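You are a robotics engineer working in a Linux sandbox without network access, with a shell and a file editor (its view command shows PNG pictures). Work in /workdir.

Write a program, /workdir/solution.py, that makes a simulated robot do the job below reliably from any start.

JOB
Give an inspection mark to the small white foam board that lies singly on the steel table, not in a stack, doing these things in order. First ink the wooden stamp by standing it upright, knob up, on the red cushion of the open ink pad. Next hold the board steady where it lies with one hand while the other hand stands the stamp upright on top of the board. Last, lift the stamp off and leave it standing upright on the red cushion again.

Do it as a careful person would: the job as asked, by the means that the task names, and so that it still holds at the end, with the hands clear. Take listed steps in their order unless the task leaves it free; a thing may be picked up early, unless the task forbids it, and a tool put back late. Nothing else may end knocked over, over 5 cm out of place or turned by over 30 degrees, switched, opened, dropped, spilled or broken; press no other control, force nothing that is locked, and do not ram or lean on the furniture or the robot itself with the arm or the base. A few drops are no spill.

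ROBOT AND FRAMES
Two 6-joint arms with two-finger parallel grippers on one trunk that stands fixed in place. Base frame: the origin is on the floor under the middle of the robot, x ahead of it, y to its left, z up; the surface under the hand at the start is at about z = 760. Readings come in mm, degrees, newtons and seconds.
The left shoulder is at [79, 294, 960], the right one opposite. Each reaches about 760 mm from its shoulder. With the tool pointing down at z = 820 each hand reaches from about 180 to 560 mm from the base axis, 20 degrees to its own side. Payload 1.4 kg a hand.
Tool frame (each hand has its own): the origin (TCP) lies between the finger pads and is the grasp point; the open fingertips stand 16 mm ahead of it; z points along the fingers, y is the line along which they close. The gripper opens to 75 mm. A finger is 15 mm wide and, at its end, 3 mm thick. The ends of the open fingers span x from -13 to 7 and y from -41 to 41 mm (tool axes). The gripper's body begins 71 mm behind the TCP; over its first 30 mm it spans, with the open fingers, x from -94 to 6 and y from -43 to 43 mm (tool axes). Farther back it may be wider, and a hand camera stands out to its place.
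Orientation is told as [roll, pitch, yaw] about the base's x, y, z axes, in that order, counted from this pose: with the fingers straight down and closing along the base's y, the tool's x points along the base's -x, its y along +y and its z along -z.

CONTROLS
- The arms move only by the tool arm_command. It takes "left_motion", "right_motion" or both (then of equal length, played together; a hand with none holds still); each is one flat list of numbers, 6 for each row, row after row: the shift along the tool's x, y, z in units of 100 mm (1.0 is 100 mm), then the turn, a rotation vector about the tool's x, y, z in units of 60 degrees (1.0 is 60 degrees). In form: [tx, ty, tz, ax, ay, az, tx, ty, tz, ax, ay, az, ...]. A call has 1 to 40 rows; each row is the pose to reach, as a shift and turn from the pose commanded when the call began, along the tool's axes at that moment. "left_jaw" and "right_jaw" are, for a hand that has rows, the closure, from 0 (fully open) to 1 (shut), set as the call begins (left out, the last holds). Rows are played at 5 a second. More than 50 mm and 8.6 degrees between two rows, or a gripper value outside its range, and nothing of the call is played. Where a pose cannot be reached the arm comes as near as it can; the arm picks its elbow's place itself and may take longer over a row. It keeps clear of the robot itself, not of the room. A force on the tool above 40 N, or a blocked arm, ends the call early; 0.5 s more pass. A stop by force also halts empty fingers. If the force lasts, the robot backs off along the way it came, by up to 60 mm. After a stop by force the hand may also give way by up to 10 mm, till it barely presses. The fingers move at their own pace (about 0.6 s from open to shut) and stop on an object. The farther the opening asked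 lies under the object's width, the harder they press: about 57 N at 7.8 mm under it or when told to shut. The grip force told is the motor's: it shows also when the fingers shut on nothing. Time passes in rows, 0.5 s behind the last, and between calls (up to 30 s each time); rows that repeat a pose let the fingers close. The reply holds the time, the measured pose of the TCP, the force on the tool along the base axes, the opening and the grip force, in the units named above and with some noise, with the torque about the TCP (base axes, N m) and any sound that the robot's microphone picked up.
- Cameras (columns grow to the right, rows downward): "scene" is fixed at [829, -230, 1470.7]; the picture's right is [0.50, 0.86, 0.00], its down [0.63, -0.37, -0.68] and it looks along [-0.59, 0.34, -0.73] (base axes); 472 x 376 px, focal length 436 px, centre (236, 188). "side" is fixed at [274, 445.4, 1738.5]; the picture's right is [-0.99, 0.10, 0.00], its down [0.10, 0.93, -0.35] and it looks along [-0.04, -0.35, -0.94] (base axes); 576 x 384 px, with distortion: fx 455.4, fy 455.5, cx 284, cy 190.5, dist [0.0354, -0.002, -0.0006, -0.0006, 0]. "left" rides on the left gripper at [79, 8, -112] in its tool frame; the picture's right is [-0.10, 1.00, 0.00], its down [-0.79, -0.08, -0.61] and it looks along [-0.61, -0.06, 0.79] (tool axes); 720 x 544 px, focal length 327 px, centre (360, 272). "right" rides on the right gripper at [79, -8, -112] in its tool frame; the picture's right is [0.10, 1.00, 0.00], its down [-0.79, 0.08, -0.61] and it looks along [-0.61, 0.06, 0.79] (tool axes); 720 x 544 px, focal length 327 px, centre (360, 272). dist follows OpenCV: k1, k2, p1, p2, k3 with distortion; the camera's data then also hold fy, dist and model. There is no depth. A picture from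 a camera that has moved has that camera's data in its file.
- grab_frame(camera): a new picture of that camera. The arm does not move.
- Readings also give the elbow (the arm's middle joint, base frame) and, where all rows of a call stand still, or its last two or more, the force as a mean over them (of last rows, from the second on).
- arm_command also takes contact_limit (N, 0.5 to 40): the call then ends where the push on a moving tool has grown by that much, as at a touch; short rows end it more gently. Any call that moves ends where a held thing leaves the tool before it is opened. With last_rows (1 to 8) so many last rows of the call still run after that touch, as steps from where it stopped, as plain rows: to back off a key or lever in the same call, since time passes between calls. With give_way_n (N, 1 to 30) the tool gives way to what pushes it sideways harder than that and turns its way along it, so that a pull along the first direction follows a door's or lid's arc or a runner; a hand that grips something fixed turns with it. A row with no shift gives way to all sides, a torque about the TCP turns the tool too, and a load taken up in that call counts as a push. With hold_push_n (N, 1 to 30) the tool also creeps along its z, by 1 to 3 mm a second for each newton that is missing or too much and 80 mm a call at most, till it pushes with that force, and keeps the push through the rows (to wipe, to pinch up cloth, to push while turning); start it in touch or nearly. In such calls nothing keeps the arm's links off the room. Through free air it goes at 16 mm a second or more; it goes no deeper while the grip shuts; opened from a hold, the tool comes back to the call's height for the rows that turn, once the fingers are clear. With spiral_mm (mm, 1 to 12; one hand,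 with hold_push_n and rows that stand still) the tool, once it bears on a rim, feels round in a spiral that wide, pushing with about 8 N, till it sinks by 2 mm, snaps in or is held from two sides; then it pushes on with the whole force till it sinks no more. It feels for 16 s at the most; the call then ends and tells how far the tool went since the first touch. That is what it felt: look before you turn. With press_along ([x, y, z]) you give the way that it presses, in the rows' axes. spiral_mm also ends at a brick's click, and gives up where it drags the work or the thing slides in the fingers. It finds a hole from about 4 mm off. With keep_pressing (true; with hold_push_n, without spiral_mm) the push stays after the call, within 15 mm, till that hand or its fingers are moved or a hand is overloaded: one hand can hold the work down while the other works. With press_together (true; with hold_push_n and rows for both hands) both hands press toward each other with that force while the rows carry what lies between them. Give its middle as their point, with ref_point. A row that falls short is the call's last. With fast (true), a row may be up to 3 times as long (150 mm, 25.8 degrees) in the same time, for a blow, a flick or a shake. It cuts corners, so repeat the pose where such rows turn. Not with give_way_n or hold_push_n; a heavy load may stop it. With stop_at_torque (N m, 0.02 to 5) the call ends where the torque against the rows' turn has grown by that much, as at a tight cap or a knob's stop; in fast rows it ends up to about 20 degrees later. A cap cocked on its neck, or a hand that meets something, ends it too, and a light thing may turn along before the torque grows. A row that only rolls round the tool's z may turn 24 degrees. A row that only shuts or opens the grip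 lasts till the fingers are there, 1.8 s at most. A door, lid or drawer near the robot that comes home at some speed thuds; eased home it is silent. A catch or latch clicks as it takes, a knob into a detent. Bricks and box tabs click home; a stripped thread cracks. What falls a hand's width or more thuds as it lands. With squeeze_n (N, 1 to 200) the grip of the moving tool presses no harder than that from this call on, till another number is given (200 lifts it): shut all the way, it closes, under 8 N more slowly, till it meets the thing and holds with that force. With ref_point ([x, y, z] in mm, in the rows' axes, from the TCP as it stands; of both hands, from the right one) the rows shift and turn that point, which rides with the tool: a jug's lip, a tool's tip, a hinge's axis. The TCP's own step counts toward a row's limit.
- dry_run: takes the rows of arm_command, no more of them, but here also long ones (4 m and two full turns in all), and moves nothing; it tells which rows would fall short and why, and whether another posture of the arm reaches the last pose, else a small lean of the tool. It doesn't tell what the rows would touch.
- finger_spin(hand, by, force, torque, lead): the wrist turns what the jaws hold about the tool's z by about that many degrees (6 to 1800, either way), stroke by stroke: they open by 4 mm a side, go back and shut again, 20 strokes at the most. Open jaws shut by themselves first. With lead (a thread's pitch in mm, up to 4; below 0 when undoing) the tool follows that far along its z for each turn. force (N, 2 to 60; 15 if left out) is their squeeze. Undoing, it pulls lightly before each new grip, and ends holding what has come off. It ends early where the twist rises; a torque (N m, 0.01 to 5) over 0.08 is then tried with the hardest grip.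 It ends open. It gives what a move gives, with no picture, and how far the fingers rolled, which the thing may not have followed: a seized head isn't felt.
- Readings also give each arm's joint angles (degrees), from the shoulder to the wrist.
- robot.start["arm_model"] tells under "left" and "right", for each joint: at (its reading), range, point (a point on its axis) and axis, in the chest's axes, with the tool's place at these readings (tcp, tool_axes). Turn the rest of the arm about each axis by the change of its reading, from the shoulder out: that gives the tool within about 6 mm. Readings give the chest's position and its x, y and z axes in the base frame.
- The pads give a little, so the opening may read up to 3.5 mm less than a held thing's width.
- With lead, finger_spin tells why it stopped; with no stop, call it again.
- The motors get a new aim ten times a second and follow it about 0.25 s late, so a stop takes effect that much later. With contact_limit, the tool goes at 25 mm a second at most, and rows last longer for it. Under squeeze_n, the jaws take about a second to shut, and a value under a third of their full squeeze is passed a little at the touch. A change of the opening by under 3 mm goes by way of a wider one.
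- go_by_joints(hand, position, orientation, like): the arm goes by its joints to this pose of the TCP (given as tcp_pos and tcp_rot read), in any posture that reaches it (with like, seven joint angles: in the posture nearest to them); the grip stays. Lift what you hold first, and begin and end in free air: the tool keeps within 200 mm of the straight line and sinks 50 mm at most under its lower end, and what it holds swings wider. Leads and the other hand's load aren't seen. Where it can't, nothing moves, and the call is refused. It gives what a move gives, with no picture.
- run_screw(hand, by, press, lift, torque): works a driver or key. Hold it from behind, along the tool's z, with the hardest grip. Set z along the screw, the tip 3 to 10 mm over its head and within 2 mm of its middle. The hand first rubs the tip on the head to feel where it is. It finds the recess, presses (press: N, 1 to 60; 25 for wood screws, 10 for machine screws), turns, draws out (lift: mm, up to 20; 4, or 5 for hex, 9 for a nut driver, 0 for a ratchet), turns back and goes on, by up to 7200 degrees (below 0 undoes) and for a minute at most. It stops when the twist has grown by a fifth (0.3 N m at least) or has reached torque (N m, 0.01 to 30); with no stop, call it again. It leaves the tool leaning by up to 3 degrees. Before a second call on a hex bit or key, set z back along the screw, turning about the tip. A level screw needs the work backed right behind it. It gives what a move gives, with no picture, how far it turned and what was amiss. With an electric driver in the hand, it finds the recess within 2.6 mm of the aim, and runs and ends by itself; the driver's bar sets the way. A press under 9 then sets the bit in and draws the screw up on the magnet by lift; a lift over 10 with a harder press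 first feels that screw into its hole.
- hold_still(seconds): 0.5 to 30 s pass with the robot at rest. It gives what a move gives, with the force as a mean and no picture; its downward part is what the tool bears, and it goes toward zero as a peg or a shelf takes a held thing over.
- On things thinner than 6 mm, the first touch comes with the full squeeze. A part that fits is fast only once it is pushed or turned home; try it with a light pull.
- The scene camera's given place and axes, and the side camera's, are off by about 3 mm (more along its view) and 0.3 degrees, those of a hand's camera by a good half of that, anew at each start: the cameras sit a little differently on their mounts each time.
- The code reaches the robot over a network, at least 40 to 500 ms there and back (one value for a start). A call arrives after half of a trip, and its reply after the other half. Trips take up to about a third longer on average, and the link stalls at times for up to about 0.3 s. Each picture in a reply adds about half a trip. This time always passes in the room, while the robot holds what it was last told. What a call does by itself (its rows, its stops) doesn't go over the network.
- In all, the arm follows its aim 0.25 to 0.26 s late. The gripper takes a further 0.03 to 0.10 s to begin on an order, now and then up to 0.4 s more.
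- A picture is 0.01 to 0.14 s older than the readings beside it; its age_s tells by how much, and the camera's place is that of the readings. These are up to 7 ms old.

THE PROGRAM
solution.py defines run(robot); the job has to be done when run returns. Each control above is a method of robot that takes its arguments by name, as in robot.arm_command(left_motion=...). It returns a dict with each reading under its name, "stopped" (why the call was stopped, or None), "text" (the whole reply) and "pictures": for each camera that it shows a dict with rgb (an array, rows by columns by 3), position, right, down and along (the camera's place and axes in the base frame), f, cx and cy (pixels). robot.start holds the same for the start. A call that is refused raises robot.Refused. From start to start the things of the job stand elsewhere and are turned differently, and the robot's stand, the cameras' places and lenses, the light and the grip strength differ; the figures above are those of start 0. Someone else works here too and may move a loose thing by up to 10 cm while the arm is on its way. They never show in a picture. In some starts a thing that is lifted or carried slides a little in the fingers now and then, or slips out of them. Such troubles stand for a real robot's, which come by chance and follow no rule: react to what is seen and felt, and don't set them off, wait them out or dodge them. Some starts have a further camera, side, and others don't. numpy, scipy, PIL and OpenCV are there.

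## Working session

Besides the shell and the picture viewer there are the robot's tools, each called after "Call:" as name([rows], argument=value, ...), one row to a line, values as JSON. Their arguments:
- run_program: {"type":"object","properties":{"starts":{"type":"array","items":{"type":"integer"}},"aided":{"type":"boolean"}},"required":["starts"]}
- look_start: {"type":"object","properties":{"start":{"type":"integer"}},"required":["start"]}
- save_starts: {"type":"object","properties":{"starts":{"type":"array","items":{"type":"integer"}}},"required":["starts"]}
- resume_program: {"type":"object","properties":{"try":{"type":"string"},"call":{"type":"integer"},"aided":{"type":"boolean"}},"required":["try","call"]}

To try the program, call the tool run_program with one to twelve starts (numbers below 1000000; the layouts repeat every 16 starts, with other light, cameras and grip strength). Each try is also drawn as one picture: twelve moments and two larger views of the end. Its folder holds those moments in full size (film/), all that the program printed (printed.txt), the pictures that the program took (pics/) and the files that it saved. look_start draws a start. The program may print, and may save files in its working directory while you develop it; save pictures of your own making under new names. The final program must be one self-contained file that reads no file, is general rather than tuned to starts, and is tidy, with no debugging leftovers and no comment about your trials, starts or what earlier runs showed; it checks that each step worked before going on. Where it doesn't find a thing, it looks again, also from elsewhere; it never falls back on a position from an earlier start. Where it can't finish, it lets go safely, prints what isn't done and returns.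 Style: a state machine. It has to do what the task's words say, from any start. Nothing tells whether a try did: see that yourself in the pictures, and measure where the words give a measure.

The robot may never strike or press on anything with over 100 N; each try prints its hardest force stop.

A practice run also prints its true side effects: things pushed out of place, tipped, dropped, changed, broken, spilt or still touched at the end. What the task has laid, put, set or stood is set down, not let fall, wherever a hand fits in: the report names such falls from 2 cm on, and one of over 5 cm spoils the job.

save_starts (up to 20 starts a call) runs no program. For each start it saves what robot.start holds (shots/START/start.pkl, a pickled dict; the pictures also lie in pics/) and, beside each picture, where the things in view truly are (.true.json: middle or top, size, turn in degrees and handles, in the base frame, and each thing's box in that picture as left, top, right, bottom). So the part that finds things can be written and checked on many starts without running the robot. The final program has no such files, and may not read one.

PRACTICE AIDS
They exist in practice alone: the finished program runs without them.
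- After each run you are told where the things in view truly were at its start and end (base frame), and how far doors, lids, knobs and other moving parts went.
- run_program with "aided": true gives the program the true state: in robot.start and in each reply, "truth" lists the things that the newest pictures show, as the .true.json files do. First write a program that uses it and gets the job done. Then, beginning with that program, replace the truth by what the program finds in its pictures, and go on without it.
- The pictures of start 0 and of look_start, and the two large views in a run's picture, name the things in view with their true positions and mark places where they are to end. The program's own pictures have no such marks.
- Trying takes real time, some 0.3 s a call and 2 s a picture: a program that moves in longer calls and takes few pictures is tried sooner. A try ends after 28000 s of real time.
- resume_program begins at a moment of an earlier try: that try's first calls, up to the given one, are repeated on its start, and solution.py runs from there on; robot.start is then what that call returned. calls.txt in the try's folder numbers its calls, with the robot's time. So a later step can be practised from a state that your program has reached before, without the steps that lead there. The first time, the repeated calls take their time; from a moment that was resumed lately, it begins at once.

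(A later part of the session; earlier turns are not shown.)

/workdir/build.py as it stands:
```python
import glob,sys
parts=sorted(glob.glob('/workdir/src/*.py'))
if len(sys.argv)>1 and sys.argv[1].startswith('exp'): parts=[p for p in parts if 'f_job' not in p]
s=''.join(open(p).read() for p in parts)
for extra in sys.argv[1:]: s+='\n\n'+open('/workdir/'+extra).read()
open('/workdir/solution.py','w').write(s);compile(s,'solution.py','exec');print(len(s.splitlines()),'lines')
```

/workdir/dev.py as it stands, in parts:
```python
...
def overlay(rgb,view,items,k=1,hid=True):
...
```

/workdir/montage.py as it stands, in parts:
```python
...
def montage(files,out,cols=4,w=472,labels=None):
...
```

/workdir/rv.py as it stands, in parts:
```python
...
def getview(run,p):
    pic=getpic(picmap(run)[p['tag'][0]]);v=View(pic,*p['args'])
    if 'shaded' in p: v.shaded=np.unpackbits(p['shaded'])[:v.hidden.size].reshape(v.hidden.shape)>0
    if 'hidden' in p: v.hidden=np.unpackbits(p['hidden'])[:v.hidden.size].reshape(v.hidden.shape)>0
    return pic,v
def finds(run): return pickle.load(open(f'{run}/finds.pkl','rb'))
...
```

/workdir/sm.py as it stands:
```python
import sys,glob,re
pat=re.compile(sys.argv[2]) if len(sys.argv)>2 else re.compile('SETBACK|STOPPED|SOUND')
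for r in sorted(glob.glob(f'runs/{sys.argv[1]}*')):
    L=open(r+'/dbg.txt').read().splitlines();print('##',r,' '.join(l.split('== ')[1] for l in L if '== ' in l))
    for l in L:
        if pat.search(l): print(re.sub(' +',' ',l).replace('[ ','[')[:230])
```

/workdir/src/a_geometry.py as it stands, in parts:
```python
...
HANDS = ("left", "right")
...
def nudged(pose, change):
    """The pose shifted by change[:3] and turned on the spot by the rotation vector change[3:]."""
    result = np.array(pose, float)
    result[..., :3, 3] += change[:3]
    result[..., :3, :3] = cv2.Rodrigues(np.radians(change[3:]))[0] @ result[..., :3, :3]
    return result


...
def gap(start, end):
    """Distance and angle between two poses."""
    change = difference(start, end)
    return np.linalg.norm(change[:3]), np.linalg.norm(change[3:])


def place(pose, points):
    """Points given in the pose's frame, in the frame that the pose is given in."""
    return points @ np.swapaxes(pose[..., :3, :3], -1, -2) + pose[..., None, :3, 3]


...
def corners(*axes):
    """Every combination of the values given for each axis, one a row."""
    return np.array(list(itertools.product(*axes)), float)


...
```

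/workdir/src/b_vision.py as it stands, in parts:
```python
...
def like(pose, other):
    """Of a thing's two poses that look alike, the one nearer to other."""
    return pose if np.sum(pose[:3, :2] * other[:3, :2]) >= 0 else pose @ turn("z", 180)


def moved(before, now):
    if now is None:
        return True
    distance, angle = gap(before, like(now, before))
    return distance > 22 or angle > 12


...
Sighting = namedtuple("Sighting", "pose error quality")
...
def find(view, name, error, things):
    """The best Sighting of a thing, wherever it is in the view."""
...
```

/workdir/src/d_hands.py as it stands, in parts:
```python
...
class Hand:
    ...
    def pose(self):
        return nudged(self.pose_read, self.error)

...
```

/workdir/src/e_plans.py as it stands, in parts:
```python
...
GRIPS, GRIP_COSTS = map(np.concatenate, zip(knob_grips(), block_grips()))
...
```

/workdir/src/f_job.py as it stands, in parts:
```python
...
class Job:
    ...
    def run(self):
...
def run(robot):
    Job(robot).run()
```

```bash
cd /workdir && python sm.py 022 'SETBACK|STOPPED|SOUND|INJECT|no tilt' | cut -c1-260; grep -E 'left|right' runs/022_start3/dbg.txt | grep -E "find.*(board|pad)" | cut -c1-220 | sed 's/  */ /g'
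```

```text
## runs/022_start13 survey fetch ink hold mark recover survey fetch fetch stop_over fetch recover survey fetch ink recover survey fetch ink hold mark put_back survey
[49 t 95] INJECTED DROP
[49 t 95] !! SETBACK mark the left arm stopped short: injected
[93 t 202] !! SETBACK fetch the right hand does not get to its place
[108 t 241] !! SETBACK ink the right arm does not reach
## runs/022_start3 survey fetch ink recover survey fetch fetch stop_over fetch fetch ink recover survey fetch ink hold recover survey hold recover survey hold recover survey hold recover survey hold give_up
[20 t 38] INJECTED DROP
[20 t 38] !! SETBACK ink the left arm stopped short: injected
[71 t 179] !! SETBACK ink the pad is not where it was
[104 t 252] !! SETBACK hold the board is not where it was
[109 t 272] !! SETBACK hold the board is not where it was
[114 t 294] !! SETBACK hold the board is not where it was
[119 t 316] !! SETBACK hold the board is not where it was
[124 t 337] !! SETBACK hold the board is not where it was
## runs/022_start5 survey fetch ink recover survey fetch stop_over fetch stop_over recover survey fetch ink hold mark put_back survey
[20 t 48] INJECTED DROP
[20 t 48] !! SETBACK ink the left arm stopped short: injected
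[54 t 138] STOPPED stopped in row 40 (right hand): the held thing left the tool; the commanded pose is now the measured one | time: 138.4 left_tcp_pos: [296.8, 388.8, 980.1] left_tcp_rot: [1.6, -8.7, 14.9] left_ft_force: [0.0, 0.4
[54 t 138] !! SETBACK stop_over the right arm stopped short: stopped in row 40 (right hand): the held thing left the tool; the commanded pose is now the measured one
## runs/022_start6 survey fetch ink hold mark put_back recover survey fetch stop_over fetch recover survey fetch stop_over fetch stop_over fetch put_back survey
[63 t 128] INJECTED DROP
[63 t 128] !! SETBACK put_back the left arm stopped short: injected
[102 t 218] !! SETBACK fetch the right hand does not get to its place
## runs/022_start9 survey fetch ink recover survey fetch stop_over fetch recover survey fetch stop_over fetch ink hold hold mark recover survey fetch ink hold mark put_back survey
[16 t 30] no tilt
[19 t 38] INJECTED DROP
[19 t 38] !! SETBACK ink the left arm stopped short: injected
[54 t 123] !! SETBACK fetch the left hand does not get to its place
[141 t 322] !! SETBACK mark the left arm stopped short: a row was out of reach
[ 65 t 174] find (65, 'right') pad q0.72 [ 263.2 213.0 774.0] yaw 179 lean 0.2 err [-0.2 -1.1 4.5 -6.0 5.8 0.3] 0.2s | true [289.0, 178.0, 774.0] yaw -1.0 tilt None foot 0
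[ 67 t 176] find (67, 'right') pad q0.50 [ 299.6 207.0 774.2] yaw -173 lean 0.3 err [-0.2 -1.1 -2.8 -7.2 0.5 0.3] 0.2s | true [289.0, 178.0, 774.0] yaw -1.0 tilt None foot 0
[ 71 t 179] find (71, 'right') pad q0.74 [ 260.9 218.7 774.0] yaw 176 lean 0.0 err [-0.2 -1.1 4.2 -6.5 6.8 0.3] 0.2s | true [289.0, 177.0, 774.0] yaw -1.0 tilt None foot 0
[ 92 t 220] find (92, 'left') pad q0.86 [ 290.0 181.5 773.9] yaw -180 lean 0.1 err [-5.8 -6.9 8.3 -4.3 -5.0 0.6] 0.2s | true [290.0, 177.0, 774.0] yaw -1.0 tilt None foot 0
[104 t 252] find (104, 'right') board q0.42 [312.8 -29.7 794.0] yaw -105 lean 0.0 err [-0.2 -1.1 -9.2 -6.1 5.8 0.3] 0.3s | true [555.0, -12.0, 777.0] yaw -15.0 tilt 0 foot 760.0
[109 t 272] find (109, 'right') board q0.60 [ 247.1 42.4 794.0] yaw 117 lean 0.2 err [-0.2 -1.1 -9.7 -9.2 10.5 0.3] 0.3s | true [555.0, -12.0, 777.0] yaw -15.0 tilt 0 foot 760.0
[114 t 294] find (114, 'right') board q0.51 [ 260.9 3.2 794.0] yaw 135 lean 0.1 err [-0.2 -1.1 -9.5 -6.9 8.0 0.3] 0.3s | true [555.0, -12.0, 777.0] yaw -15.0 tilt 0 foot 760.0
[119 t 316] find (119, 'right') board q0.51 [ 253.5 4.6 794.0] yaw 137 lean 0.1 err [-0.2 -1.1 -9.4 -7.0 8.6 0.3] 0.3s | true [555.0, -12.0, 777.0] yaw -15.0 tilt 0 foot 760.0
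[124 t 337] find (124, 'right') board q0.50 [ 305.3 36.5 794.0] yaw 87 lean 0.1 err [-0.2 -1.1 -9.7 -4.3 6.0 0.3] 0.2s | true [555.0, -12.0, 777.0] yaw -15.0 tilt 0 foot 760.0
```

```bash
cd /workdir && python rv.py 022_start3 63 65 67 71 104 109; awk '/\[ 5[0-9] |\[ 6[0-9] |\[ 7[01] /' runs/022_start3/dbg.txt | cut -c1-220 | sed 's/  */ /g'
```

```text
[ 52 t 139] l travel [-0.4 -0.1 1.6 0.3 0.0 0.1] q [ 17.0 2.0 99.0 74.0 4.0 4.0]
[ 52 t 139] r set_opening 62.0 61.7 0.0
[ 53 t 143] r travel [-0.0 -0.4 -0.1 -0.1 -0.1 -0.0] q [ 26.0 52.0 72.0 77.0 30.0 51.0]
[ 54 t 143] find (54, 'right') stamp q0.95 [ 224.4 3.1 775.9] yaw 62 lean 90.2 err [ 0.0 0.0 3.7 -2.0 2.7 -0.0] 0.5s | true [272.0, -17.0, 776.0] yaw -122.0 tilt 91 foot 759.0
[ 54 t 143] == fetch
[ 54 t 143] r set_opening 62.0 61.7 0.0
[ 55 t 155] r travel [-1.3 0.2 -1.7 -0.1 0.4 -0.2] q [ 26.0 47.0 82.0 71.0 30.0 48.0]
[ 56 t 155] find (56, 'right') stamp q0.94 [ 225.2 3.0 776.0] yaw 62 lean 90.1 err [-0.5 0.1 5.2 -2.9 1.9 0.0] 0.2s | true [272.0, -17.0, 776.0] yaw -122.0 tilt 91 foot 759.0
[ 58 t 157] find (58, 'right') stamp q0.96 [ 224.7 5.1 776.0] yaw 62 lean 90.1 err [-0.2 -1.1 6.1 -3.6 1.1 0.3] 0.2s | true [272.0, -17.0, 776.0] yaw -122.0 tilt 91 foot 759.0
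[ 59 t 159] r glide [ 0.1 -0.2 -0.6 -0.1 -0.1 0.2] lag [ 0.1 0.5 -0.3 0.1 0.6 -0.2] F [-3.5, -1.9, 1.9]
[ 59 t 159] r settle [ 0.1 -0.2 -0.6 -0.1 -0.1 0.2]
[ 60 t 162] r set_opening 0 28.5 38.9
[ 61 t 163] r glide [ 0.9 0.5 -2.5 0.2 -0.3 -0.0] lag [ 0.2 -0.8 -0.3 0.8 0.3 -0.1] F [2.7, 1.0, -3.3]
[ 62 t 163] held (62, 'right') q0.94 [ 225.5 5.3 793.1] yaw 62 lean 89.8 d [-0.1 -0.4 -0.2 0.0 -0.0 -0.0] | true [272.0, -17.0, 792.0] yaw -122.0 tilt 91 foot 775.0
[ 62 t 163] == ink
[ 65 t 174] held (65, 'right') q0.86 [ 287.1 173.6 793.0] yaw 179 lean 1.5 d [ 0.0 -0.8 1.3 -1.0 0.0 0.1] | true [293.0, 160.0, 817.0] yaw -4.0 tilt 4 foot 776.0
[ 65 t 174] find (65, 'right') pad q0.72 [ 263.2 213.0 774.0] yaw 179 lean 0.2 err [-0.2 -1.1 4.5 -6.0 5.8 0.3] 0.2s | true [289.0, 178.0, 774.0] yaw -1.0 tilt None foot 0
[ 67 t 176] held (67, 'right') q0.85 [ 262.9 211.5 791.5] yaw 179 lean 0.8 d [ 0.1 0.7 0.1 0.0 0.0 0.1] | true [272.0, 198.0, 815.0] yaw -4.0 tilt 5 foot 775.0
[ 67 t 176] find (67, 'right') pad q0.50 [ 299.6 207.0 774.2] yaw -173 lean 0.3 err [-0.2 -1.1 -2.8 -7.2 0.5 0.3] 0.2s | true [289.0, 178.0, 774.0] yaw -1.0 tilt None foot 0
[ 69 t 176] find (68, 'scene') pad q0.88 [ 287.2 175.4 774.0] yaw 179 lean 0.1 err 0.1s | true [289.0, 178.0, 774.0] yaw -1.0 tilt None foot 0
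[ 69 t 176] find (69, 'side') pad q0.00 None err 0.1s | true [289.0, 178.0, 774.0] yaw -1.0 tilt None foot 0
[ 71 t 179] held (71, 'right') q0.84 [ 287.9 173.9 790.7] yaw 178 lean 0.6 d [ 0.0 -1.4 -0.6 -0.3 0.1 -0.1] | true [293.0, 162.0, 815.0] yaw -4.0 tilt 5 foot 774.0
[ 71 t 179] find (71, 'right') pad q0.74 [ 260.9 218.7 774.0] yaw 176 lean 0.0 err [-0.2 -1.1 4.2 -6.5 6.8 0.3] 0.2s | true [289.0, 177.0, 774.0] yaw -1.0 tilt None foot 0
[ 71 t 179] !! SETBACK ink the pad is not where it was
[ 71 t 179] == recoverTraceback (most recent call last):
  File "/workdir/rv.py", line 25, in <module>
    run=glob.glob(f'runs/{sys.argv[1]}*')[0];cs=[int(x) for x in sys.argv[2:]];show(run,cs,cols=min(3,len(cs)))
                                                                               ~~~~^^^^^^^^^^^^^^^^^^^^^^^^^^^^
  File "/workdir/rv.py", line 19, in show
    ps=[p for p in P if p['tag'][0]==c];pic,v=getview(run,ps[-1])
                                                          ~~^^^^
IndexError: list index out of range
```

View /workdir/view/m.png

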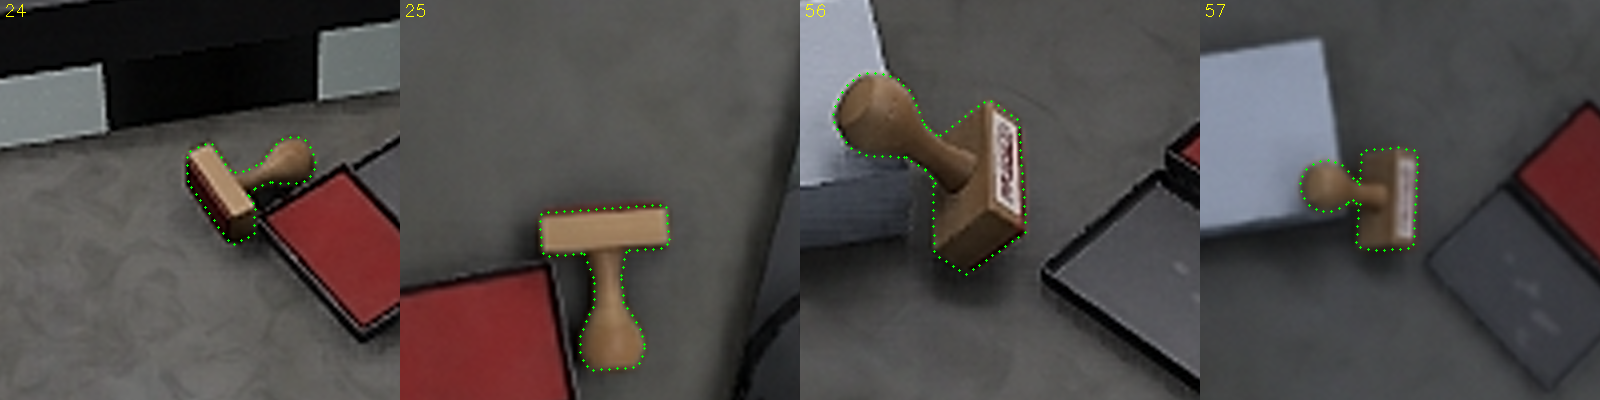

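```bash
cd /workdir && python rv.py 022_start3 54 65 67 71 104 109; awk '/\[ 7[2-9] |\[ 8[0-2] |\[10[0-4] /' runs/022_start3/dbg.txt | cut -c1-220 | sed 's/  */ /g'
```

```text
[ 73 t 182] held (73, 'right') q0.86 [ 370.7 90.1 777.7] yaw 150 lean 0.2 d [ 0.3 1.5 0.7 0.6 -0.3 0.2] | true [373.0, 82.0, 803.0] yaw -32.0 tilt 8 foot 763.0
[ 74 t 184] r glide [-0.1 0.1 1.9 0.3 -0.2 -0.1] lag [-0.2 0.8 0.1 -0.3 0.0 0.1] F [0.2, 0.6, 3.0]
[ 74 t 184] r settle [-0.1 0.1 1.9 0.3 -0.2 -0.1]
[ 75 t 186] r touch_down [ 4.5 7.6 11.6 3.0 -2.1 0.2] F [-2.0, -1.6, 4.6]
[ 76 t 186] held (76, 'right') q0.81 [ 370.9 90.1 771.9] yaw 151 lean 7.6 d [ -5.8 -10.9 -0.2 -9.8 5.4 0.5] | true [376.0, 86.0, 798.0] yaw -32.0 tilt 0 foot 760.0
[ 78 t 190] r set_opening 62.0 62.4 0.1
[ 79 t 190] held (79, 'right') q0.85 [ 370.8 90.2 773.5] yaw 151 lean 7.7 d [-0.1 -0.9 0.1 -0.3 -0.1 -0.2] | true [376.0, 86.0, 798.0] yaw -32.0 tilt 0 foot 760.0
[ 79 t 190] == survey
[ 79 t 190] r set_opening 62.0 62.4 0.1
[ 81 t 199] r travel [-0.8 1.1 1.0 0.1 -0.2 0.6] q [-25.0 -5.0 105.0 68.0 10.0 -9.0]
[101 t 242] l travel [ 0.2 0.6 -0.2 0.0 0.2 -0.0] q [ 18.0 4.0 101.0 71.0 5.0 4.0]
[102 t 244] r set_opening 75.0 75.0 0.0
[103 t 252] r travel [ 4.1 1.1 4.1 -0.2 -1.2 0.1] q [ 7.0 63.0 42.0 57.0 55.0 -77.0]
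[104 t 252] find (104, 'right') board q0.42 [312.8 -29.7 794.0] yaw -105 lean 0.0 err [-0.2 -1.1 -9.2 -6.1 5.8 0.3] 0.3s | true [555.0, -12.0, 777.0] yaw -15.0 tilt 0 foot 760.0
[104 t 252] !! SETBACK hold the board is not where it was
[104 t 252] == recover
[104 t 252] == survey
```

View /workdir/view/m.png

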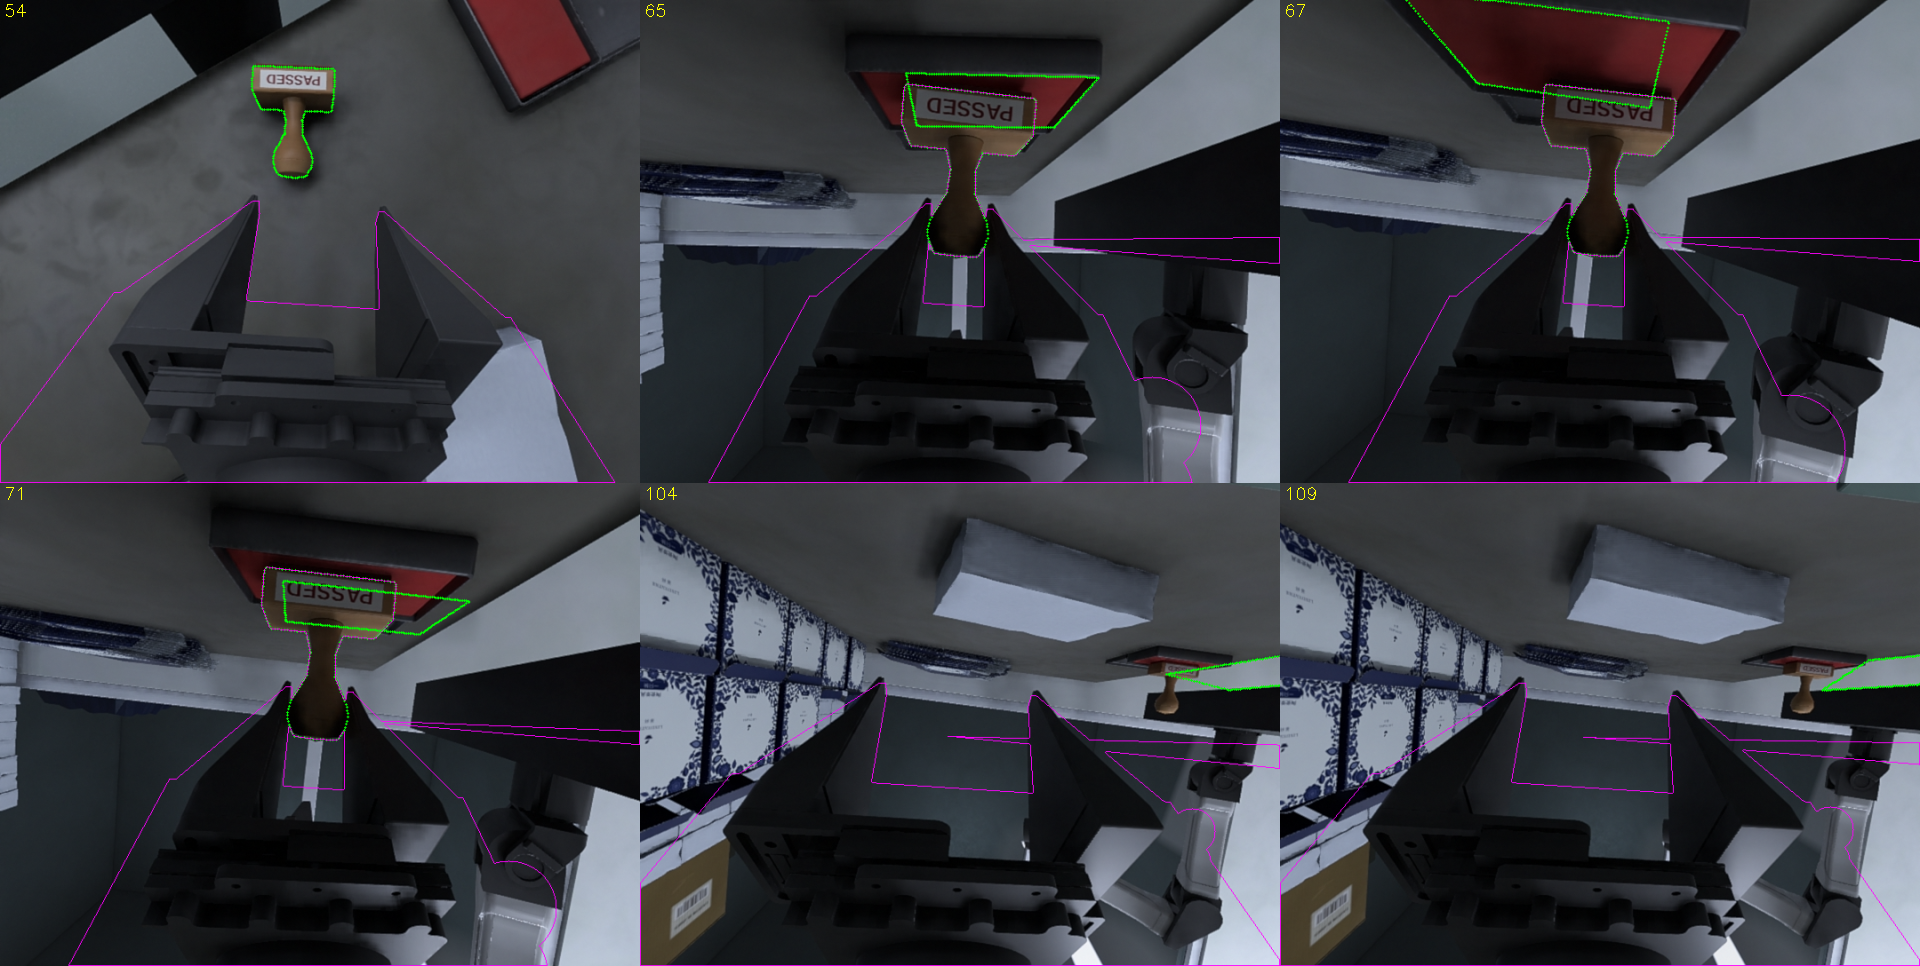

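```bash
cd /workdir && cat > t_basin.py <<'E'
import sys,os
os.environ['OMP_NUM_THREADS']='1';os.environ['OPENBLAS_NUM_THREADS']='1'
from rv import *
from multiprocessing import Pool
cv2.setNumThreads(1)
MAG=float(os.environ.get('MAG',6))
def one(run):
    out=[];rng=np.random.default_rng(len(run)+int(run.split('start')[1]))
    for p in finds(run):
        if p['kind']!='find' or p['tag'][1] not in HANDS or p['result'][2]<0.72 or p['name'] not in p['things']: continue
        ref=Sighting(*p['result'])
        if moved(p['things'][p['name']],ref.pose): continue
        pic,v=getview(run,p);cam=nudged(v.tool,ref.error)@v.mount;d=cam[:3,3]-ref.pose[:3,3]
        elev=np.degrees(np.arcsin(d[2]/np.linalg.norm(d)))
        for k in range(2):
            a=rng.uniform(0,2*np.pi);e=ref.error+np.r_[rng.normal(0,3,3),MAG*np.cos(a),MAG*np.sin(a),rng.normal(0,1.5)]
            t=time.process_time();r=find(v,p['name'],e,p['things']);t=time.process_time()-t
            if r.pose is None: miss=(999,99);mv=True
            else:
                rel=lambda s:np.linalg.inv(s.pose)@nudged(v.tool,s.error)
                miss=gap(rel(ref),rel(r._replace(pose=like(r.pose,ref.pose))));mv=moved(p['things'][p['name']],r.pose)
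            out.append((p['name'],run[5:],p['tag'][0],elev,r.quality,miss[0],miss[1],mv,t,ref.quality))
    return out
if __name__=='__main__':
    runs=sorted(sum((glob.glob(f'runs/{p}*') for p in sys.argv[1:]),[]))
    R=sum(Pool(2).map(one,runs,1),[]);pickle.dump(R,open('basin.pkl','wb'))
    for n in ('stamp','pad','board'):
        S=[r for r in R if r[0]==n];A=np.array([r[3:] for r in S],float)
        bad=(A[:,2]>8)|(A[:,1]<0.55)
        print(n,len(A),'elev',np.percentile(A[:,0],[0,10,50]),'q',np.percentile(A[:,1]*100,[0,5,50]),'miss mm',np.percentile(A[:,2],[50,90,99]),'deg',np.percentile(A[:,3],[50,90,99]),'moved',int(A[:,4].sum()),'bad',bad.sum(),'t',A[:,5].mean().round(2))
        for r,b in list(zip(S,bad)):
            if b: print('   ',r[1],r[2],np.array(r[3:],float))
E
time python t_basin.py 013 014 017 019 022 | cut -c1-200 | head -70
```

```text
stamp 346 elev [ 15.0  34.2  49.1] q [ 71.1  86.5  96.1] miss mm [ 0.5  3.1  9.0] deg [ 0.3  1.5  5.3] moved 0 bad 8 t 0.31
    013_start13 9 [ 63.8   1.0   8.9   7.0   0.0   0.2   0.7]
    013_start13 9 [ 63.8   1.0   9.1   7.1   0.0   0.1   0.7]
    022_start3 36 [ 64.8   0.8   8.8   2.6   0.0   1.9   0.9]
    022_start3 36 [ 64.8   0.9   8.2   0.7   0.0   1.7   0.9]
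    022_start6 129 [ 73.8   0.9  10.4   1.0   0.0   0.1   0.9]
    022_start6 129 [ 73.8   0.9   8.8   3.7   0.0   0.1   0.9]
    022_start9 62 [ 15.0   0.9  11.1   0.6   0.0   0.1   0.9]
    022_start9 62 [ 15.0   0.9  11.5   0.2   0.0   0.1   0.9]
pad 110 elev [ 33.9  42.0  50.6] q [ 42.1  74.3  84.4] miss mm [ 1.8  3.7  5.8] deg [ 0.8  2.3  4.3] moved 1 bad 1 t 0.16
    013_start14 134 [ 42.0   0.4  30.4   5.1   1.0   0.2   0.8]
board 146 elev [ 11.5  18.4  33.2] q [ 50.8  87.5  95.1] miss mm [  0.5   4.4  22.5] deg [ 0.2  2.4  8.0] moved 1 bad 11 t 0.11
    013_start11 29 [ 63.7   1.0  21.6   4.8   0.0   0.1   0.8]
    013_start11 29 [ 63.7   1.0  21.5   4.8   0.0   0.1   0.8]
    013_start11 32 [ 52.5   0.9  23.2   8.0   0.0   0.2   0.8]
    013_start11 32 [ 52.5   0.9  23.4   8.0   0.0   0.2   0.8]
    013_start15 30 [ 58.5   1.0  10.0   3.2   0.0   0.1   0.9]
    013_start15 30 [ 58.5   1.0  10.2   3.1   0.0   0.2   0.9]
    013_start15 33 [ 50.3   1.0   8.6   3.4   0.0   0.1   0.8]
    013_start15 33 [ 50.3   1.0   8.6   3.4   0.0   0.1   0.8]
    013_start7 29 [ 59.1   1.0  10.3   3.0   0.0   0.1   0.9]
    013_start7 29 [ 59.1   1.0   9.9   3.0   0.0   0.1   0.9]
    017_start20 41 [ 11.5   0.5  14.8  14.4   1.0   0.1   0.9]
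real	1m24.569s
user	2m41.240s
sys	0m1.359s
```

```bash
cd /workdir && f(){ grep -B$3 -m1 "$2" runs/022_start$1/dbg.txt | cut -c1-$4 | sed 's/  */ /g'; echo; }; f 9 'out of reach' 9 1000; f 9 'SETBACK fetch' 10 215; f 6 'SETBACK fetch' 10 215;  f 13 'SETBACK fetch' 10 215; f 13 'SETBACK ink' 5 215; f 5 'SETBACK stop_over' 9 215
```

```text
[132 t 303] l set_opening 62.0 62.0 0.0
[133 t 310] l travel [-2.4 -2.1 -1.5 -0.3 0.3 -0.5] q [-34.0 -2.0 129.0 20.0 -30.0 39.0]
[134 t 310] find (134, 'left') stamp q0.96 [ 322.2 35.5 773.9] yaw 26 lean 0.1 err [ 5.4 14.5 -6.8 3.3 1.6 -1.8] 0.2s | true [322.0, 32.0, 812.0] yaw 27.0 tilt 0 foot 774.0
[136 t 312] find (136, 'left') stamp q0.90 [ 321.5 33.6 774.0] yaw 26 lean 0.1 err [ 5.8 15.6 -8.1 2.8 1.1 -2.1] 0.2s | true [322.0, 32.0, 812.0] yaw 27.0 tilt 0 foot 774.0
[137 t 314] l glide [ 0.4 -0.3 -0.8 0.1 -0.2 -0.1] lag [-0.3 0.5 -0.8 0.6 0.2 -0.3] F [-1.9, 2.9, 0.2]
[137 t 314] l settle [ 0.4 -0.3 -0.8 0.1 -0.2 -0.1]
[138 t 317] l set_opening 0 26.9 35.1
[139 t 318] l glide [-1.3 0.4 -1.8 0.3 0.2 -0.0] lag [-0.2 -0.7 -0.9 0.4 0.0 -0.1] F [2.1, -1.3, -3.5]
[140 t 318] held (140, 'left') q0.81 [ 320.8 34.5 792.5] yaw 26 lean 1.2 d [ 0.8 0.3 0.2 -0.2 1.0 -0.3] | true [322.0, 33.0, 830.0] yaw 27.0 tilt 1 foot 791.0
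[141 t 322] !! SETBACK mark the left arm stopped short: a row was out of reach

[ 45 t 112] l travel [ 0.8 -0.5 2.4 -0.2 -0.4 -0.0] q [-54.0 35.0 99.0 2.0 -25.0 25.0]
[ 46 t 112] find (46, 'left') stamp q0.95 [ 319.3 -269.8 776.1] yaw -178 lean 89.7 err [ 6.1 10.4 -12.4 5.9 0.3 -0.7] 0.2s | true [323.0, -224.0, 776.0] yaw -179.0 tilt 91 foot 759.0
[ 48 t 115] find (48, 'left') stamp q0.70 [ 317.3 -270.4 778.5] yaw -177 lean 87.8 err [ 7.2 10.7 -13.8 6.8 0.1 -1.2] 1.5s | true [323.0, -224.0, 776.0] yaw -179.0 tilt 91 foot 759.0
[ 49 t 118] l glide [ 6.9 -3.7 7.6 -1.3 -0.4 0.4] lag [-0.9 0.5 1.1 -0.3 0.6 -0.1] F [3.6, -2.0, 3.2]
[ 50 t 119] l glide [ 6.5 -3.5 7.3 -1.4 -0.4 0.3] lag [-1.0 1.1 1.1 1.1 0.7 0.3] F [4.6, -1.7, 3.2]
[ 51 t 120] l glide [ 6.2 -3.5 6.8 -1.4 -0.5 0.1] lag [-1.2 1.1 1.3 1.3 0.9 0.2] F [3.2, 0.9, 6.1]
[ 52 t 121] l glide [ 6.2 -3.5 7.1 -1.5 -0.6 0.1] lag [-1.2 1.2 1.3 1.8 1.0 0.2] F [3.8, -1.2, 4.6]
[ 53 t 122] l glide [ 5.8 -3.5 6.9 -1.5 -0.7 0.3] lag [-1.1 1.4 1.3 2.4 0.8 0.3] F [2.1, 1.5, 5.3]
[ 54 t 123] l glide [ 5.6 -3.5 7.2 -1.6 -0.8 0.3] lag [-1.1 1.5 1.1 2.6 0.8 0.3] F [4.1, -1.0, 5.7]
[ 54 t 123] failed l settle [ 5.6 -3.5 7.2 -1.6 -0.8 0.3] q [-60.0 50.0 91.0 -10.0 -20.0 17.0] cmd [-60.6 51.5 92.0 -7.6 -19.3 17.2] | time: 122.9 ; left_tcp_pos: [312.4, -218.0, 793.8] ; left_tcp_rot:
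[ 54 t 123] !! SETBACK fetch the left hand does not get to its place

[ 93 t 209] r travel [ 0.9 -0.3 -0.6 0.0 -0.3 -0.1] q [ 10.0 37.0 95.0 69.0 21.0 36.0]
[ 94 t 209] find (94, 'right') stamp q0.96 [ 248.0 -113.2 775.8] yaw 60 lean 90.3 err [-0.7 -3.4 3.6 -3.8 1.5 1.1] 0.1s | true [287.0, -130.0, 776.0] yaw -121.0 tilt 91 foot 759.0
[ 96 t 211] find (96, 'right') stamp q0.93 [ 248.7 -111.0 776.0] yaw 61 lean 90.1 err [-1.1 -4.6 4.5 -4.2 -0.5 1.2] 0.1s | true [287.0, -130.0, 776.0] yaw -121.0 tilt 91 foot 759.0
[ 97 t 213] r glide [ 0.5 -4.6 7.2 -0.9 0.6 -0.3] lag [ 0.9 1.7 0.1 -1.9 1.2 0.0] F [-0.3, -3.4, 6.2]
[ 98 t 214] r glide [ 0.4 -4.1 7.0 -0.8 0.7 -0.3] lag [ 1.1 1.9 1.0 -2.8 1.4 0.2] F [0.7, -4.9, 8.6]
[ 99 t 215] r glide [ 0.3 -4.0 6.9 -0.7 0.7 -0.2] lag [ 1.3 2.1 1.2 -3.4 1.5 0.4] F [1.9, -4.7, 8.8]
[100 t 216] r glide [ 0.4 -3.5 6.8 -0.7 0.7 -0.3] lag [ 1.3 2.3 1.4 -3.3 1.7 0.3] F [4.9, -5.9, 10.4]
[101 t 217] r glide [ 0.2 -3.5 6.7 -0.7 0.8 -0.3] lag [ 1.3 2.4 1.7 -3.4 1.7 0.3] F [5.4, -4.6, 9.6]
[102 t 218] r glide [-0.0 -3.5 6.6 -0.7 0.9 -0.3] lag [ 1.3 2.4 2.0 -3.5 1.7 0.4] F [5.5, -4.7, 11.2]
[102 t 218] failed r settle [-0.0 -3.5 6.6 -0.7 0.9 -0.3] q [ 15.0 47.0 102.0 54.0 24.0 40.0] cmd [ 15.9 49.5 104.1 50.4 26.0 40.0] | time: 217.7 ; left_tcp_pos: [294.4, 382.4, 987.3] ; le
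[102 t 218] !! SETBACK fetch the right hand does not get to its place

[ 84 t 194] r travel [ 0.8 1.3 0.7 0.1 -0.5 -0.1] q [ 16.0 48.0 70.0 66.0 23.0 73.0]
[ 85 t 194] find (85, 'right') stamp q0.93 [395.0 -10.1 775.8] yaw 30 lean 90.3 err [ 3.9 0.7 1.7 -1.4 -0.0 -0.2] 0.1s | true [409.0, -51.0, 776.0] yaw 30.0 tilt 91 foot 759.0
[ 87 t 196] find (87, 'right') stamp q0.89 [394.1 -9.3 776.0] yaw 29 lean 90.1 err [ 4.4 0.3 3.1 -3.9 -0.4 -0.3] 0.2s | true [409.0, -51.0, 776.0] yaw 30.0 tilt 91 foot 759.0
[ 88 t 198] r glide [ 2.5 -3.7 7.7 0.7 0.2 -0.6] lag [ 0.5 1.7 0.7 -1.7 -0.4 -0.1] F [-0.8, -2.2, 6.5]
[ 89 t 198] r glide [ 2.5 -3.3 7.5 0.7 0.2 -0.7] lag [ 1.1 1.9 0.8 -2.1 -1.2 0.5] F [2.3, -3.7, 6.9]
[ 90 t 200] r glide [ 2.3 -3.2 7.3 0.6 0.3 -0.7] lag [ 1.3 2.2 0.8 -2.3 -1.4 0.4] F [1.0, -5.5, 8.4]
[ 91 t 200] r glide [ 2.2 -2.9 7.1 0.6 0.3 -0.7] lag [ 1.5 2.4 0.9 -2.2 -1.6 0.4] F [3.9, -3.4, 9.4]
[ 92 t 202] r glide [ 2.0 -3.0 6.9 0.6 0.3 -0.7] lag [ 1.5 2.6 0.9 -2.1 -1.8 0.3] F [0.0, -4.6, 8.6]
[ 93 t 202] r glide [ 2.1 -3.0 6.8 0.5 0.2 -0.7] lag [ 1.4 2.7 0.9 -2.1 -1.7 0.3] F [3.6, -4.2, 8.6]
[ 93 t 202] failed r settle [ 2.1 -3.0 6.8 0.5 0.2 -0.7] q [ 18.0 53.0 85.0 47.0 27.0 77.0] cmd [ 19.1 55.5 85.7 44.4 25.1 77.7] | time: 202.4 ; left_tcp_pos: [296.7, 386.4, 987.0] ; left_tcp_rot: 
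[ 93 t 202] !! SETBACK fetch the right hand does not get to its place

[105 t 234] r glide [-1.6 1.3 -2.6 -0.3 0.4 0.1] lag [ 0.3 -0.9 0.0 0.0 -0.3 -0.1] F [6.9, 1.8, -3.4]
[106 t 234] held (106, 'right') q0.90 [387.6 -7.4 793.7] yaw 32 lean 90.3 d [-2.1 2.9 0.4 0.4 -0.0 1.4] | true [407.0, -45.0, 791.0] yaw 32.0 tilt 92 foot 774.0
[106 t 234] == ink
[108 t 241] held (108, 'right') q0.80 [ 410.7 205.2 788.7] yaw 85 lean 0.6 d [ 0.2 0.0 1.4 -0.0 0.3 -0.4] | true [410.0, 196.0, 813.0] yaw 84.0 tilt 1 foot 774.0
[108 t 241] find (108, 'right') pad q0.74 [ 441.7 226.8 774.1] yaw 80 lean 0.1 err [ 3.3 -0.9 2.6 -0.8 4.0 1.4] 0.2s | true [415.0, 201.0, 774.0] yaw -96.0 tilt None foot 0
[108 t 241] !! SETBACK ink the right arm does not reach

[ 47 t 118] find (47, 'right') stamp q0.91 [ 203.8 147.0 776.1] yaw 60 lean 90.0 err [-1.9 1.1 -3.7 -0.7 -3.8 1.0] 0.2s | true [238.0, 131.0, 776.0] yaw 60.0 tilt 91 foot 759.0
[ 49 t 122] find (49, 'right') stamp q0.94 [ 204.8 148.0 776.1] yaw 60 lean 90.0 err [-2.5 0.6 -6.7 -0.4 -5.6 0.9] 0.2s | true [238.0, 131.0, 776.0] yaw 60.0 tilt 91 foot 759.0
[ 50 t 124] r glide [ 0.7 -0.1 0.6 -0.0 -0.2 0.1] lag [ 0.1 0.6 -0.2 0.1 0.6 -0.1] F [-5.9, -5.0, 2.1]
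[ 50 t 124] r settle [ 0.7 -0.1 0.6 -0.0 -0.2 0.1]
[ 51 t 127] r set_opening 0 28.4 36.9
[ 52 t 129] r glide [-0.4 -0.2 -5.0 -0.3 0.3 0.0] lag [ 0.0 -1.3 0.1 0.2 0.4 -0.2] F [0.9, 0.7, -2.2]
[ 53 t 129] held (53, 'right') q0.88 [ 205.0 147.8 791.8] yaw 59 lean 89.6 d [ 0.6 0.1 0.6 -0.4 -0.3 -1.1] | true [237.0, 130.0, 790.0] yaw 59.0 tilt 91 foot 773.0
[ 53 t 129] == stop_over
[ 54 t 138] STOPPED stopped in row 40 (right hand): the held thing left the tool; the commanded pose is now the measured one | time: 138.4 left_tcp_pos: [296.8, 388.8, 980.1] left_tcp_rot: [1.6, -8.7, 14.9] left_ft
[ 54 t 138] !! SETBACK stop_over the right arm stopped short: stopped in row 40 (right hand): the held thing left the tool; the commanded pose is now the measured one
```

```bash
cd /workdir && python - <<'E'
from rv import *
ims=[]
for r,c in (('022_start9',48),('022_start6',96),('022_start13',87)):
    run='runs/'+r;p=[p for p in finds(run) if p['tag'][0]==c][-1];pic,v=getview(run,p);s=Sighting(*p['result'])
    ims.append(overlay(pic['rgb'],v,[('stamp',s)]))
    T=nudged(v.tool,s.error);G=np.linalg.inv(s.pose)@T;k=np.argmin([sum(gap(G,g)) for g in GRIPS]);print(r,'grip',k,len(GRIPS),GRIP_COSTS[k],GRIPS[k][:3,3],'tool z',T[:3,2],'tool y',T[:3,1],'tips z',place(T,corners((-13,7),(-31,31),(16,)))[:,2]-760,'planned',place(s.pose@GRIPS[k],corners((-13,7),(-31,31),(16,)))[:,2]-760)
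montage(ims,'view/m.png',3,640,[48,96,87])
E
cat > exp_t.py <<'E'
def run(robot): print(robot.start['text'])
E
python build.py exp_t.py
```

```text
022_start9 grip 796 1016 5.0 [-0.0 -5.7 66.1] tool z [ 0.0 -0.7 -0.7] tool y [ 1.0  0.0  0.0] tips z [ 17.8  18.1   3.9   4.2] planned [12.0 12.2 -1.3 -1.1]
022_start6 grip 907 1016 6.677685950413224 [  0.0   5.5  64.5] tool z [-0.4  0.2 -0.9] tool y [ 0.5  0.9  0.0] tips z [  2.5   3.1  12.0  12.5] planned [  1.0   0.9  11.0  11.0]
022_start13 grip 909 1016 7.820247933884298 [  0.0   5.2  63.9] tool z [-0.2  0.3 -0.9] tool y [ 0.9  0.5 -0.0] tips z [  3.2   2.4  10.3   9.4] planned [ 1.2  1.2  9.1  9.1]
1250 lines
```

View /workdir/view/m.png

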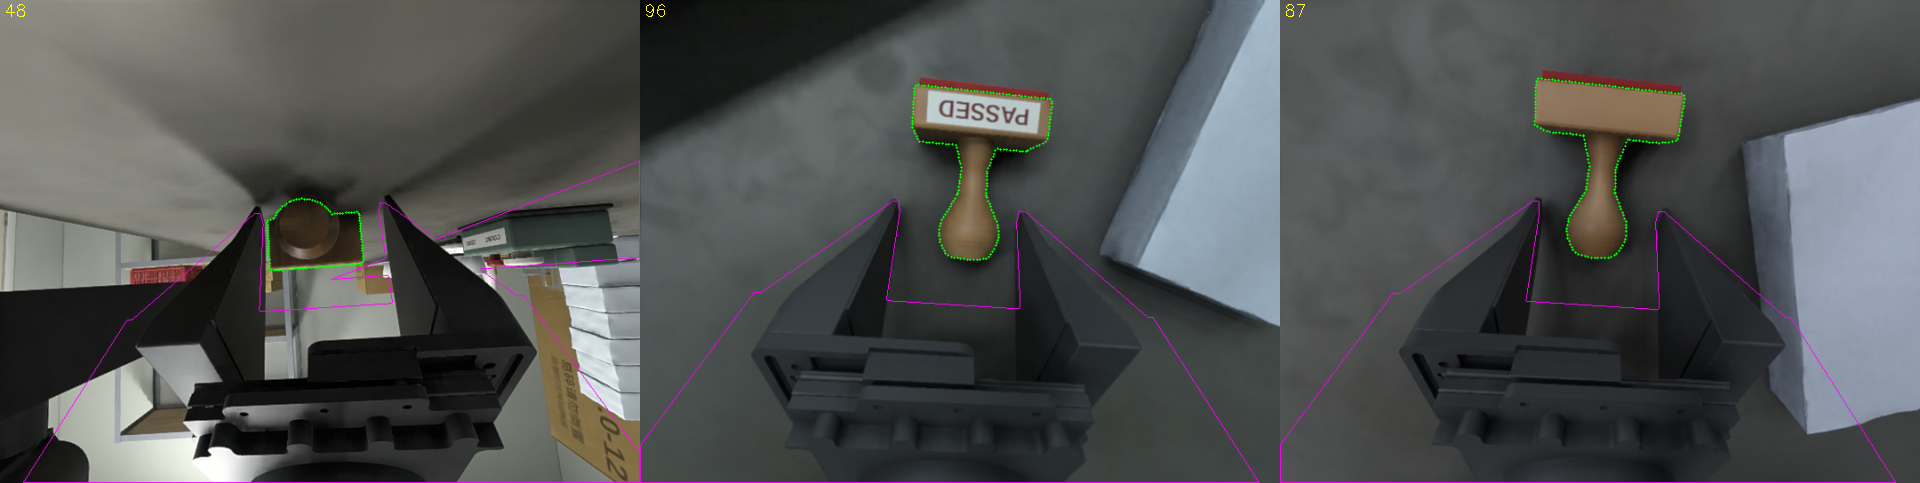

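Call:
resume_program(try="022_start9", call=141)

```text
start 9: the program ran to its end; ended at 320 s after 0 calls; force stops 1, the hardest at 40 N; side effects: foam sheet is still touched; stamp is still touched; picture: runs/023_start9/film.png
truly, at the start (base frame, mm): inspection stamp middle [269.0, -109.0, 798.0], turned -159.0 degrees; ink pad top [321.0, 32.0, 774.0], turned 26.0 degrees; white foam block middle [536.0, -35.0, 777.0], turned 147.0 degrees; ink pad middle [305.0, 65.0, 768.0], turned 26.0 degrees; count key middle [489.0, -308.0, 797.0], slid to -0.0 (shut 0.0, open 5.0); zero key middle [489.0, -347.0, 797.0], slid to -0.0 (shut 0.0, open 5.0); tally counter middle [505.0, -325.0, 783.0], turned -90.0 degrees; second hooked bottom flap middle [530.0, 356.0, 773.0], turned to 2.5 degrees (shut 90.0, open 0.0); second hooked bottom flap middle [543.0, 358.0, 789.0], turned to 3.7 degrees (shut 90.0, open 0.0); second hooked bottom flap middle [541.0, 360.0, 786.0], turned to 3.5 degrees (shut 90.0, open 0.0); second hooked bottom flap middle [532.0, 358.0, 770.0], turned to 2.2 degrees (shut 90.0, open 0.0); second hooked bottom flap middle [540.0, 362.0, 783.0], turned to 2.7 degrees (shut 90.0, open 0.0); second hooked bottom flap middle [539.0, 363.0, 779.0], turned to 2.5 degrees (shut 90.0, open 0.0); second hooked bottom flap middle [534.0, 360.0, 767.0], turned to 2.0 degrees (shut 90.0, open 0.0); second hooked bottom flap middle [538.0, 365.0, 776.0], turned to 2.3 degrees (shut 90.0, open 0.0); second hooked bottom flap middle [559.0, 357.0, 791.0], turned to 2.5 degrees (shut 90.0, open 0.0)
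truly, at the end (base frame, mm): inspection stamp middle [457.0, 3.0, 849.0], turned 57.0 degrees; ink pad top [324.0, 31.0, 774.0], turned 26.0 degrees; white foam block middle [481.0, -20.0, 771.0], turned 149.0 degrees; ink pad middle [308.0, 63.0, 768.0], turned 26.0 degrees; count key middle [489.0, -308.0, 797.0], slid to -0.0 (shut 0.0, open 5.0); tally counter middle [505.0, -325.0, 783.0], turned -90.0 degrees; zero key middle [489.0, -347.0, 797.0], slid to -0.0 (shut 0.0, open 5.0); front wall middle [866.0, -115.0, 818.0], turned to 90.0 degrees (shut 0.0, open 90.0); tuck flap middle [862.0, -115.0, 871.0], turned to 58.0 degrees (shut 90.0, open 0.0); front wall middle [866.0, 2.0, 818.0], turned to 90.0 degrees (shut 0.0, open 90.0); second hooked bottom flap middle [530.0, 356.0, 773.0], turned to 2.5 degrees (shut 90.0, open 0.0); second hooked bottom flap middle [543.0, 358.0, 789.0], turned to 3.7 degrees (shut 90.0, open 0.0); second hooked bottom flap middle [573.0, 353.0, 798.0], turned to 3.6 degrees (shut 90.0, open 0.0); second hooked bottom flap middle [541.0, 360.0, 786.0], turned to 3.5 degrees (shut 90.0, open 0.0); second hooked bottom flap middle [559.0, 357.0, 791.0], turned to 2.5 degrees (shut 90.0, open 0.0); second hooked bottom flap middle [532.0, 358.0, 770.0], turned to 2.2 degrees (shut 90.0, open 0.0)
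truly, parts that move: count key slides from 0 (shut) to 5 (open) mm: -0 at the start, -0 to -0 on the way, -0 at the end; zero key slides from 0 (shut) to 5 (open) mm: -0 at the start, -0 to -0 on the way, -0 at the end; second hooked bottom flap turns from 90 (shut) to 0 (open) degrees: 2.5 at the start, 2.5 to 2.5 on the way, 2.5 at the end; second hooked bottom flap turns from 90 (shut) to 0 (open) degrees: 3.7 at the start, 3.7 to 3.7 on the way, 3.7 at the end; second hooked bottom flap turns from 90 (shut) to 0 (open) degrees: 3.5 at the start, 3.5 to 3.5 on the way, 3.5 at the end; second hooked bottom flap turns from 90 (shut) to 0 (open) degrees: 2.2 at the start, 2.2 to 2.2 on the way, 2.2 at the end; second hooked bottom flap turns from 90 (shut) to 0 (open) degrees: 2.7 at the start, 2.7 to 2.7 on the way, 2.7 at the end; second hooked bottom flap turns from 90 (shut) to 0 (open) degrees: 2.5 at the start, 2.5 to 2.5 on the way, 2.5 at the end
time: 319.6
left_tcp_pos: [451.6, -6.7, 895.8]
left_tcp_rot: [-0.1, -40.2, -50.2]
left_ft_force: [-1.8, 1.2, -0.5]
left_wrist_torque: [0.01, 0.02, -0.08]
left_grip_width: 28.4
left_finger_force: 34.3
left_joint angles: [35.9, 27.4, 0.0, 96.3, 17.0, 80.7, -11.0]
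left_elbow: [174.3, 215.9, 1194.9]
left hand out of reach, approached as far as the arm can: row 11 (row 11: the arm would meet the other arm; short by 4.0 mm and 1.0 degrees)
right_tcp_pos: [508.2, -82.9, 796.6]
right_tcp_rot: [0.9, -18.7, 25.4]
right_ft_force: [-0.2, -0.2, 7.4]
right_wrist_torque: [-0.07, 0.01, 0.02]
right_grip_width: 0.6
right_finger_force: 0.0
right_joint angles: [25.5, 51.2, 0.0, 72.8, 37.3, 89.1, 0.1]
right_elbow: [264.1, -204.3, 1123.6]
left joints allow a turn about the tool's z of: [30.0, -130.0]
chest position: [-0.0, 0.0, 960.1]
chest axes: [[1.0, 0.0, 0.0001], [0.0, 1.0, 0.0], [-0.0001, 0.0, 1.0]]
stops so far: 1, the hardest at 40 N
```

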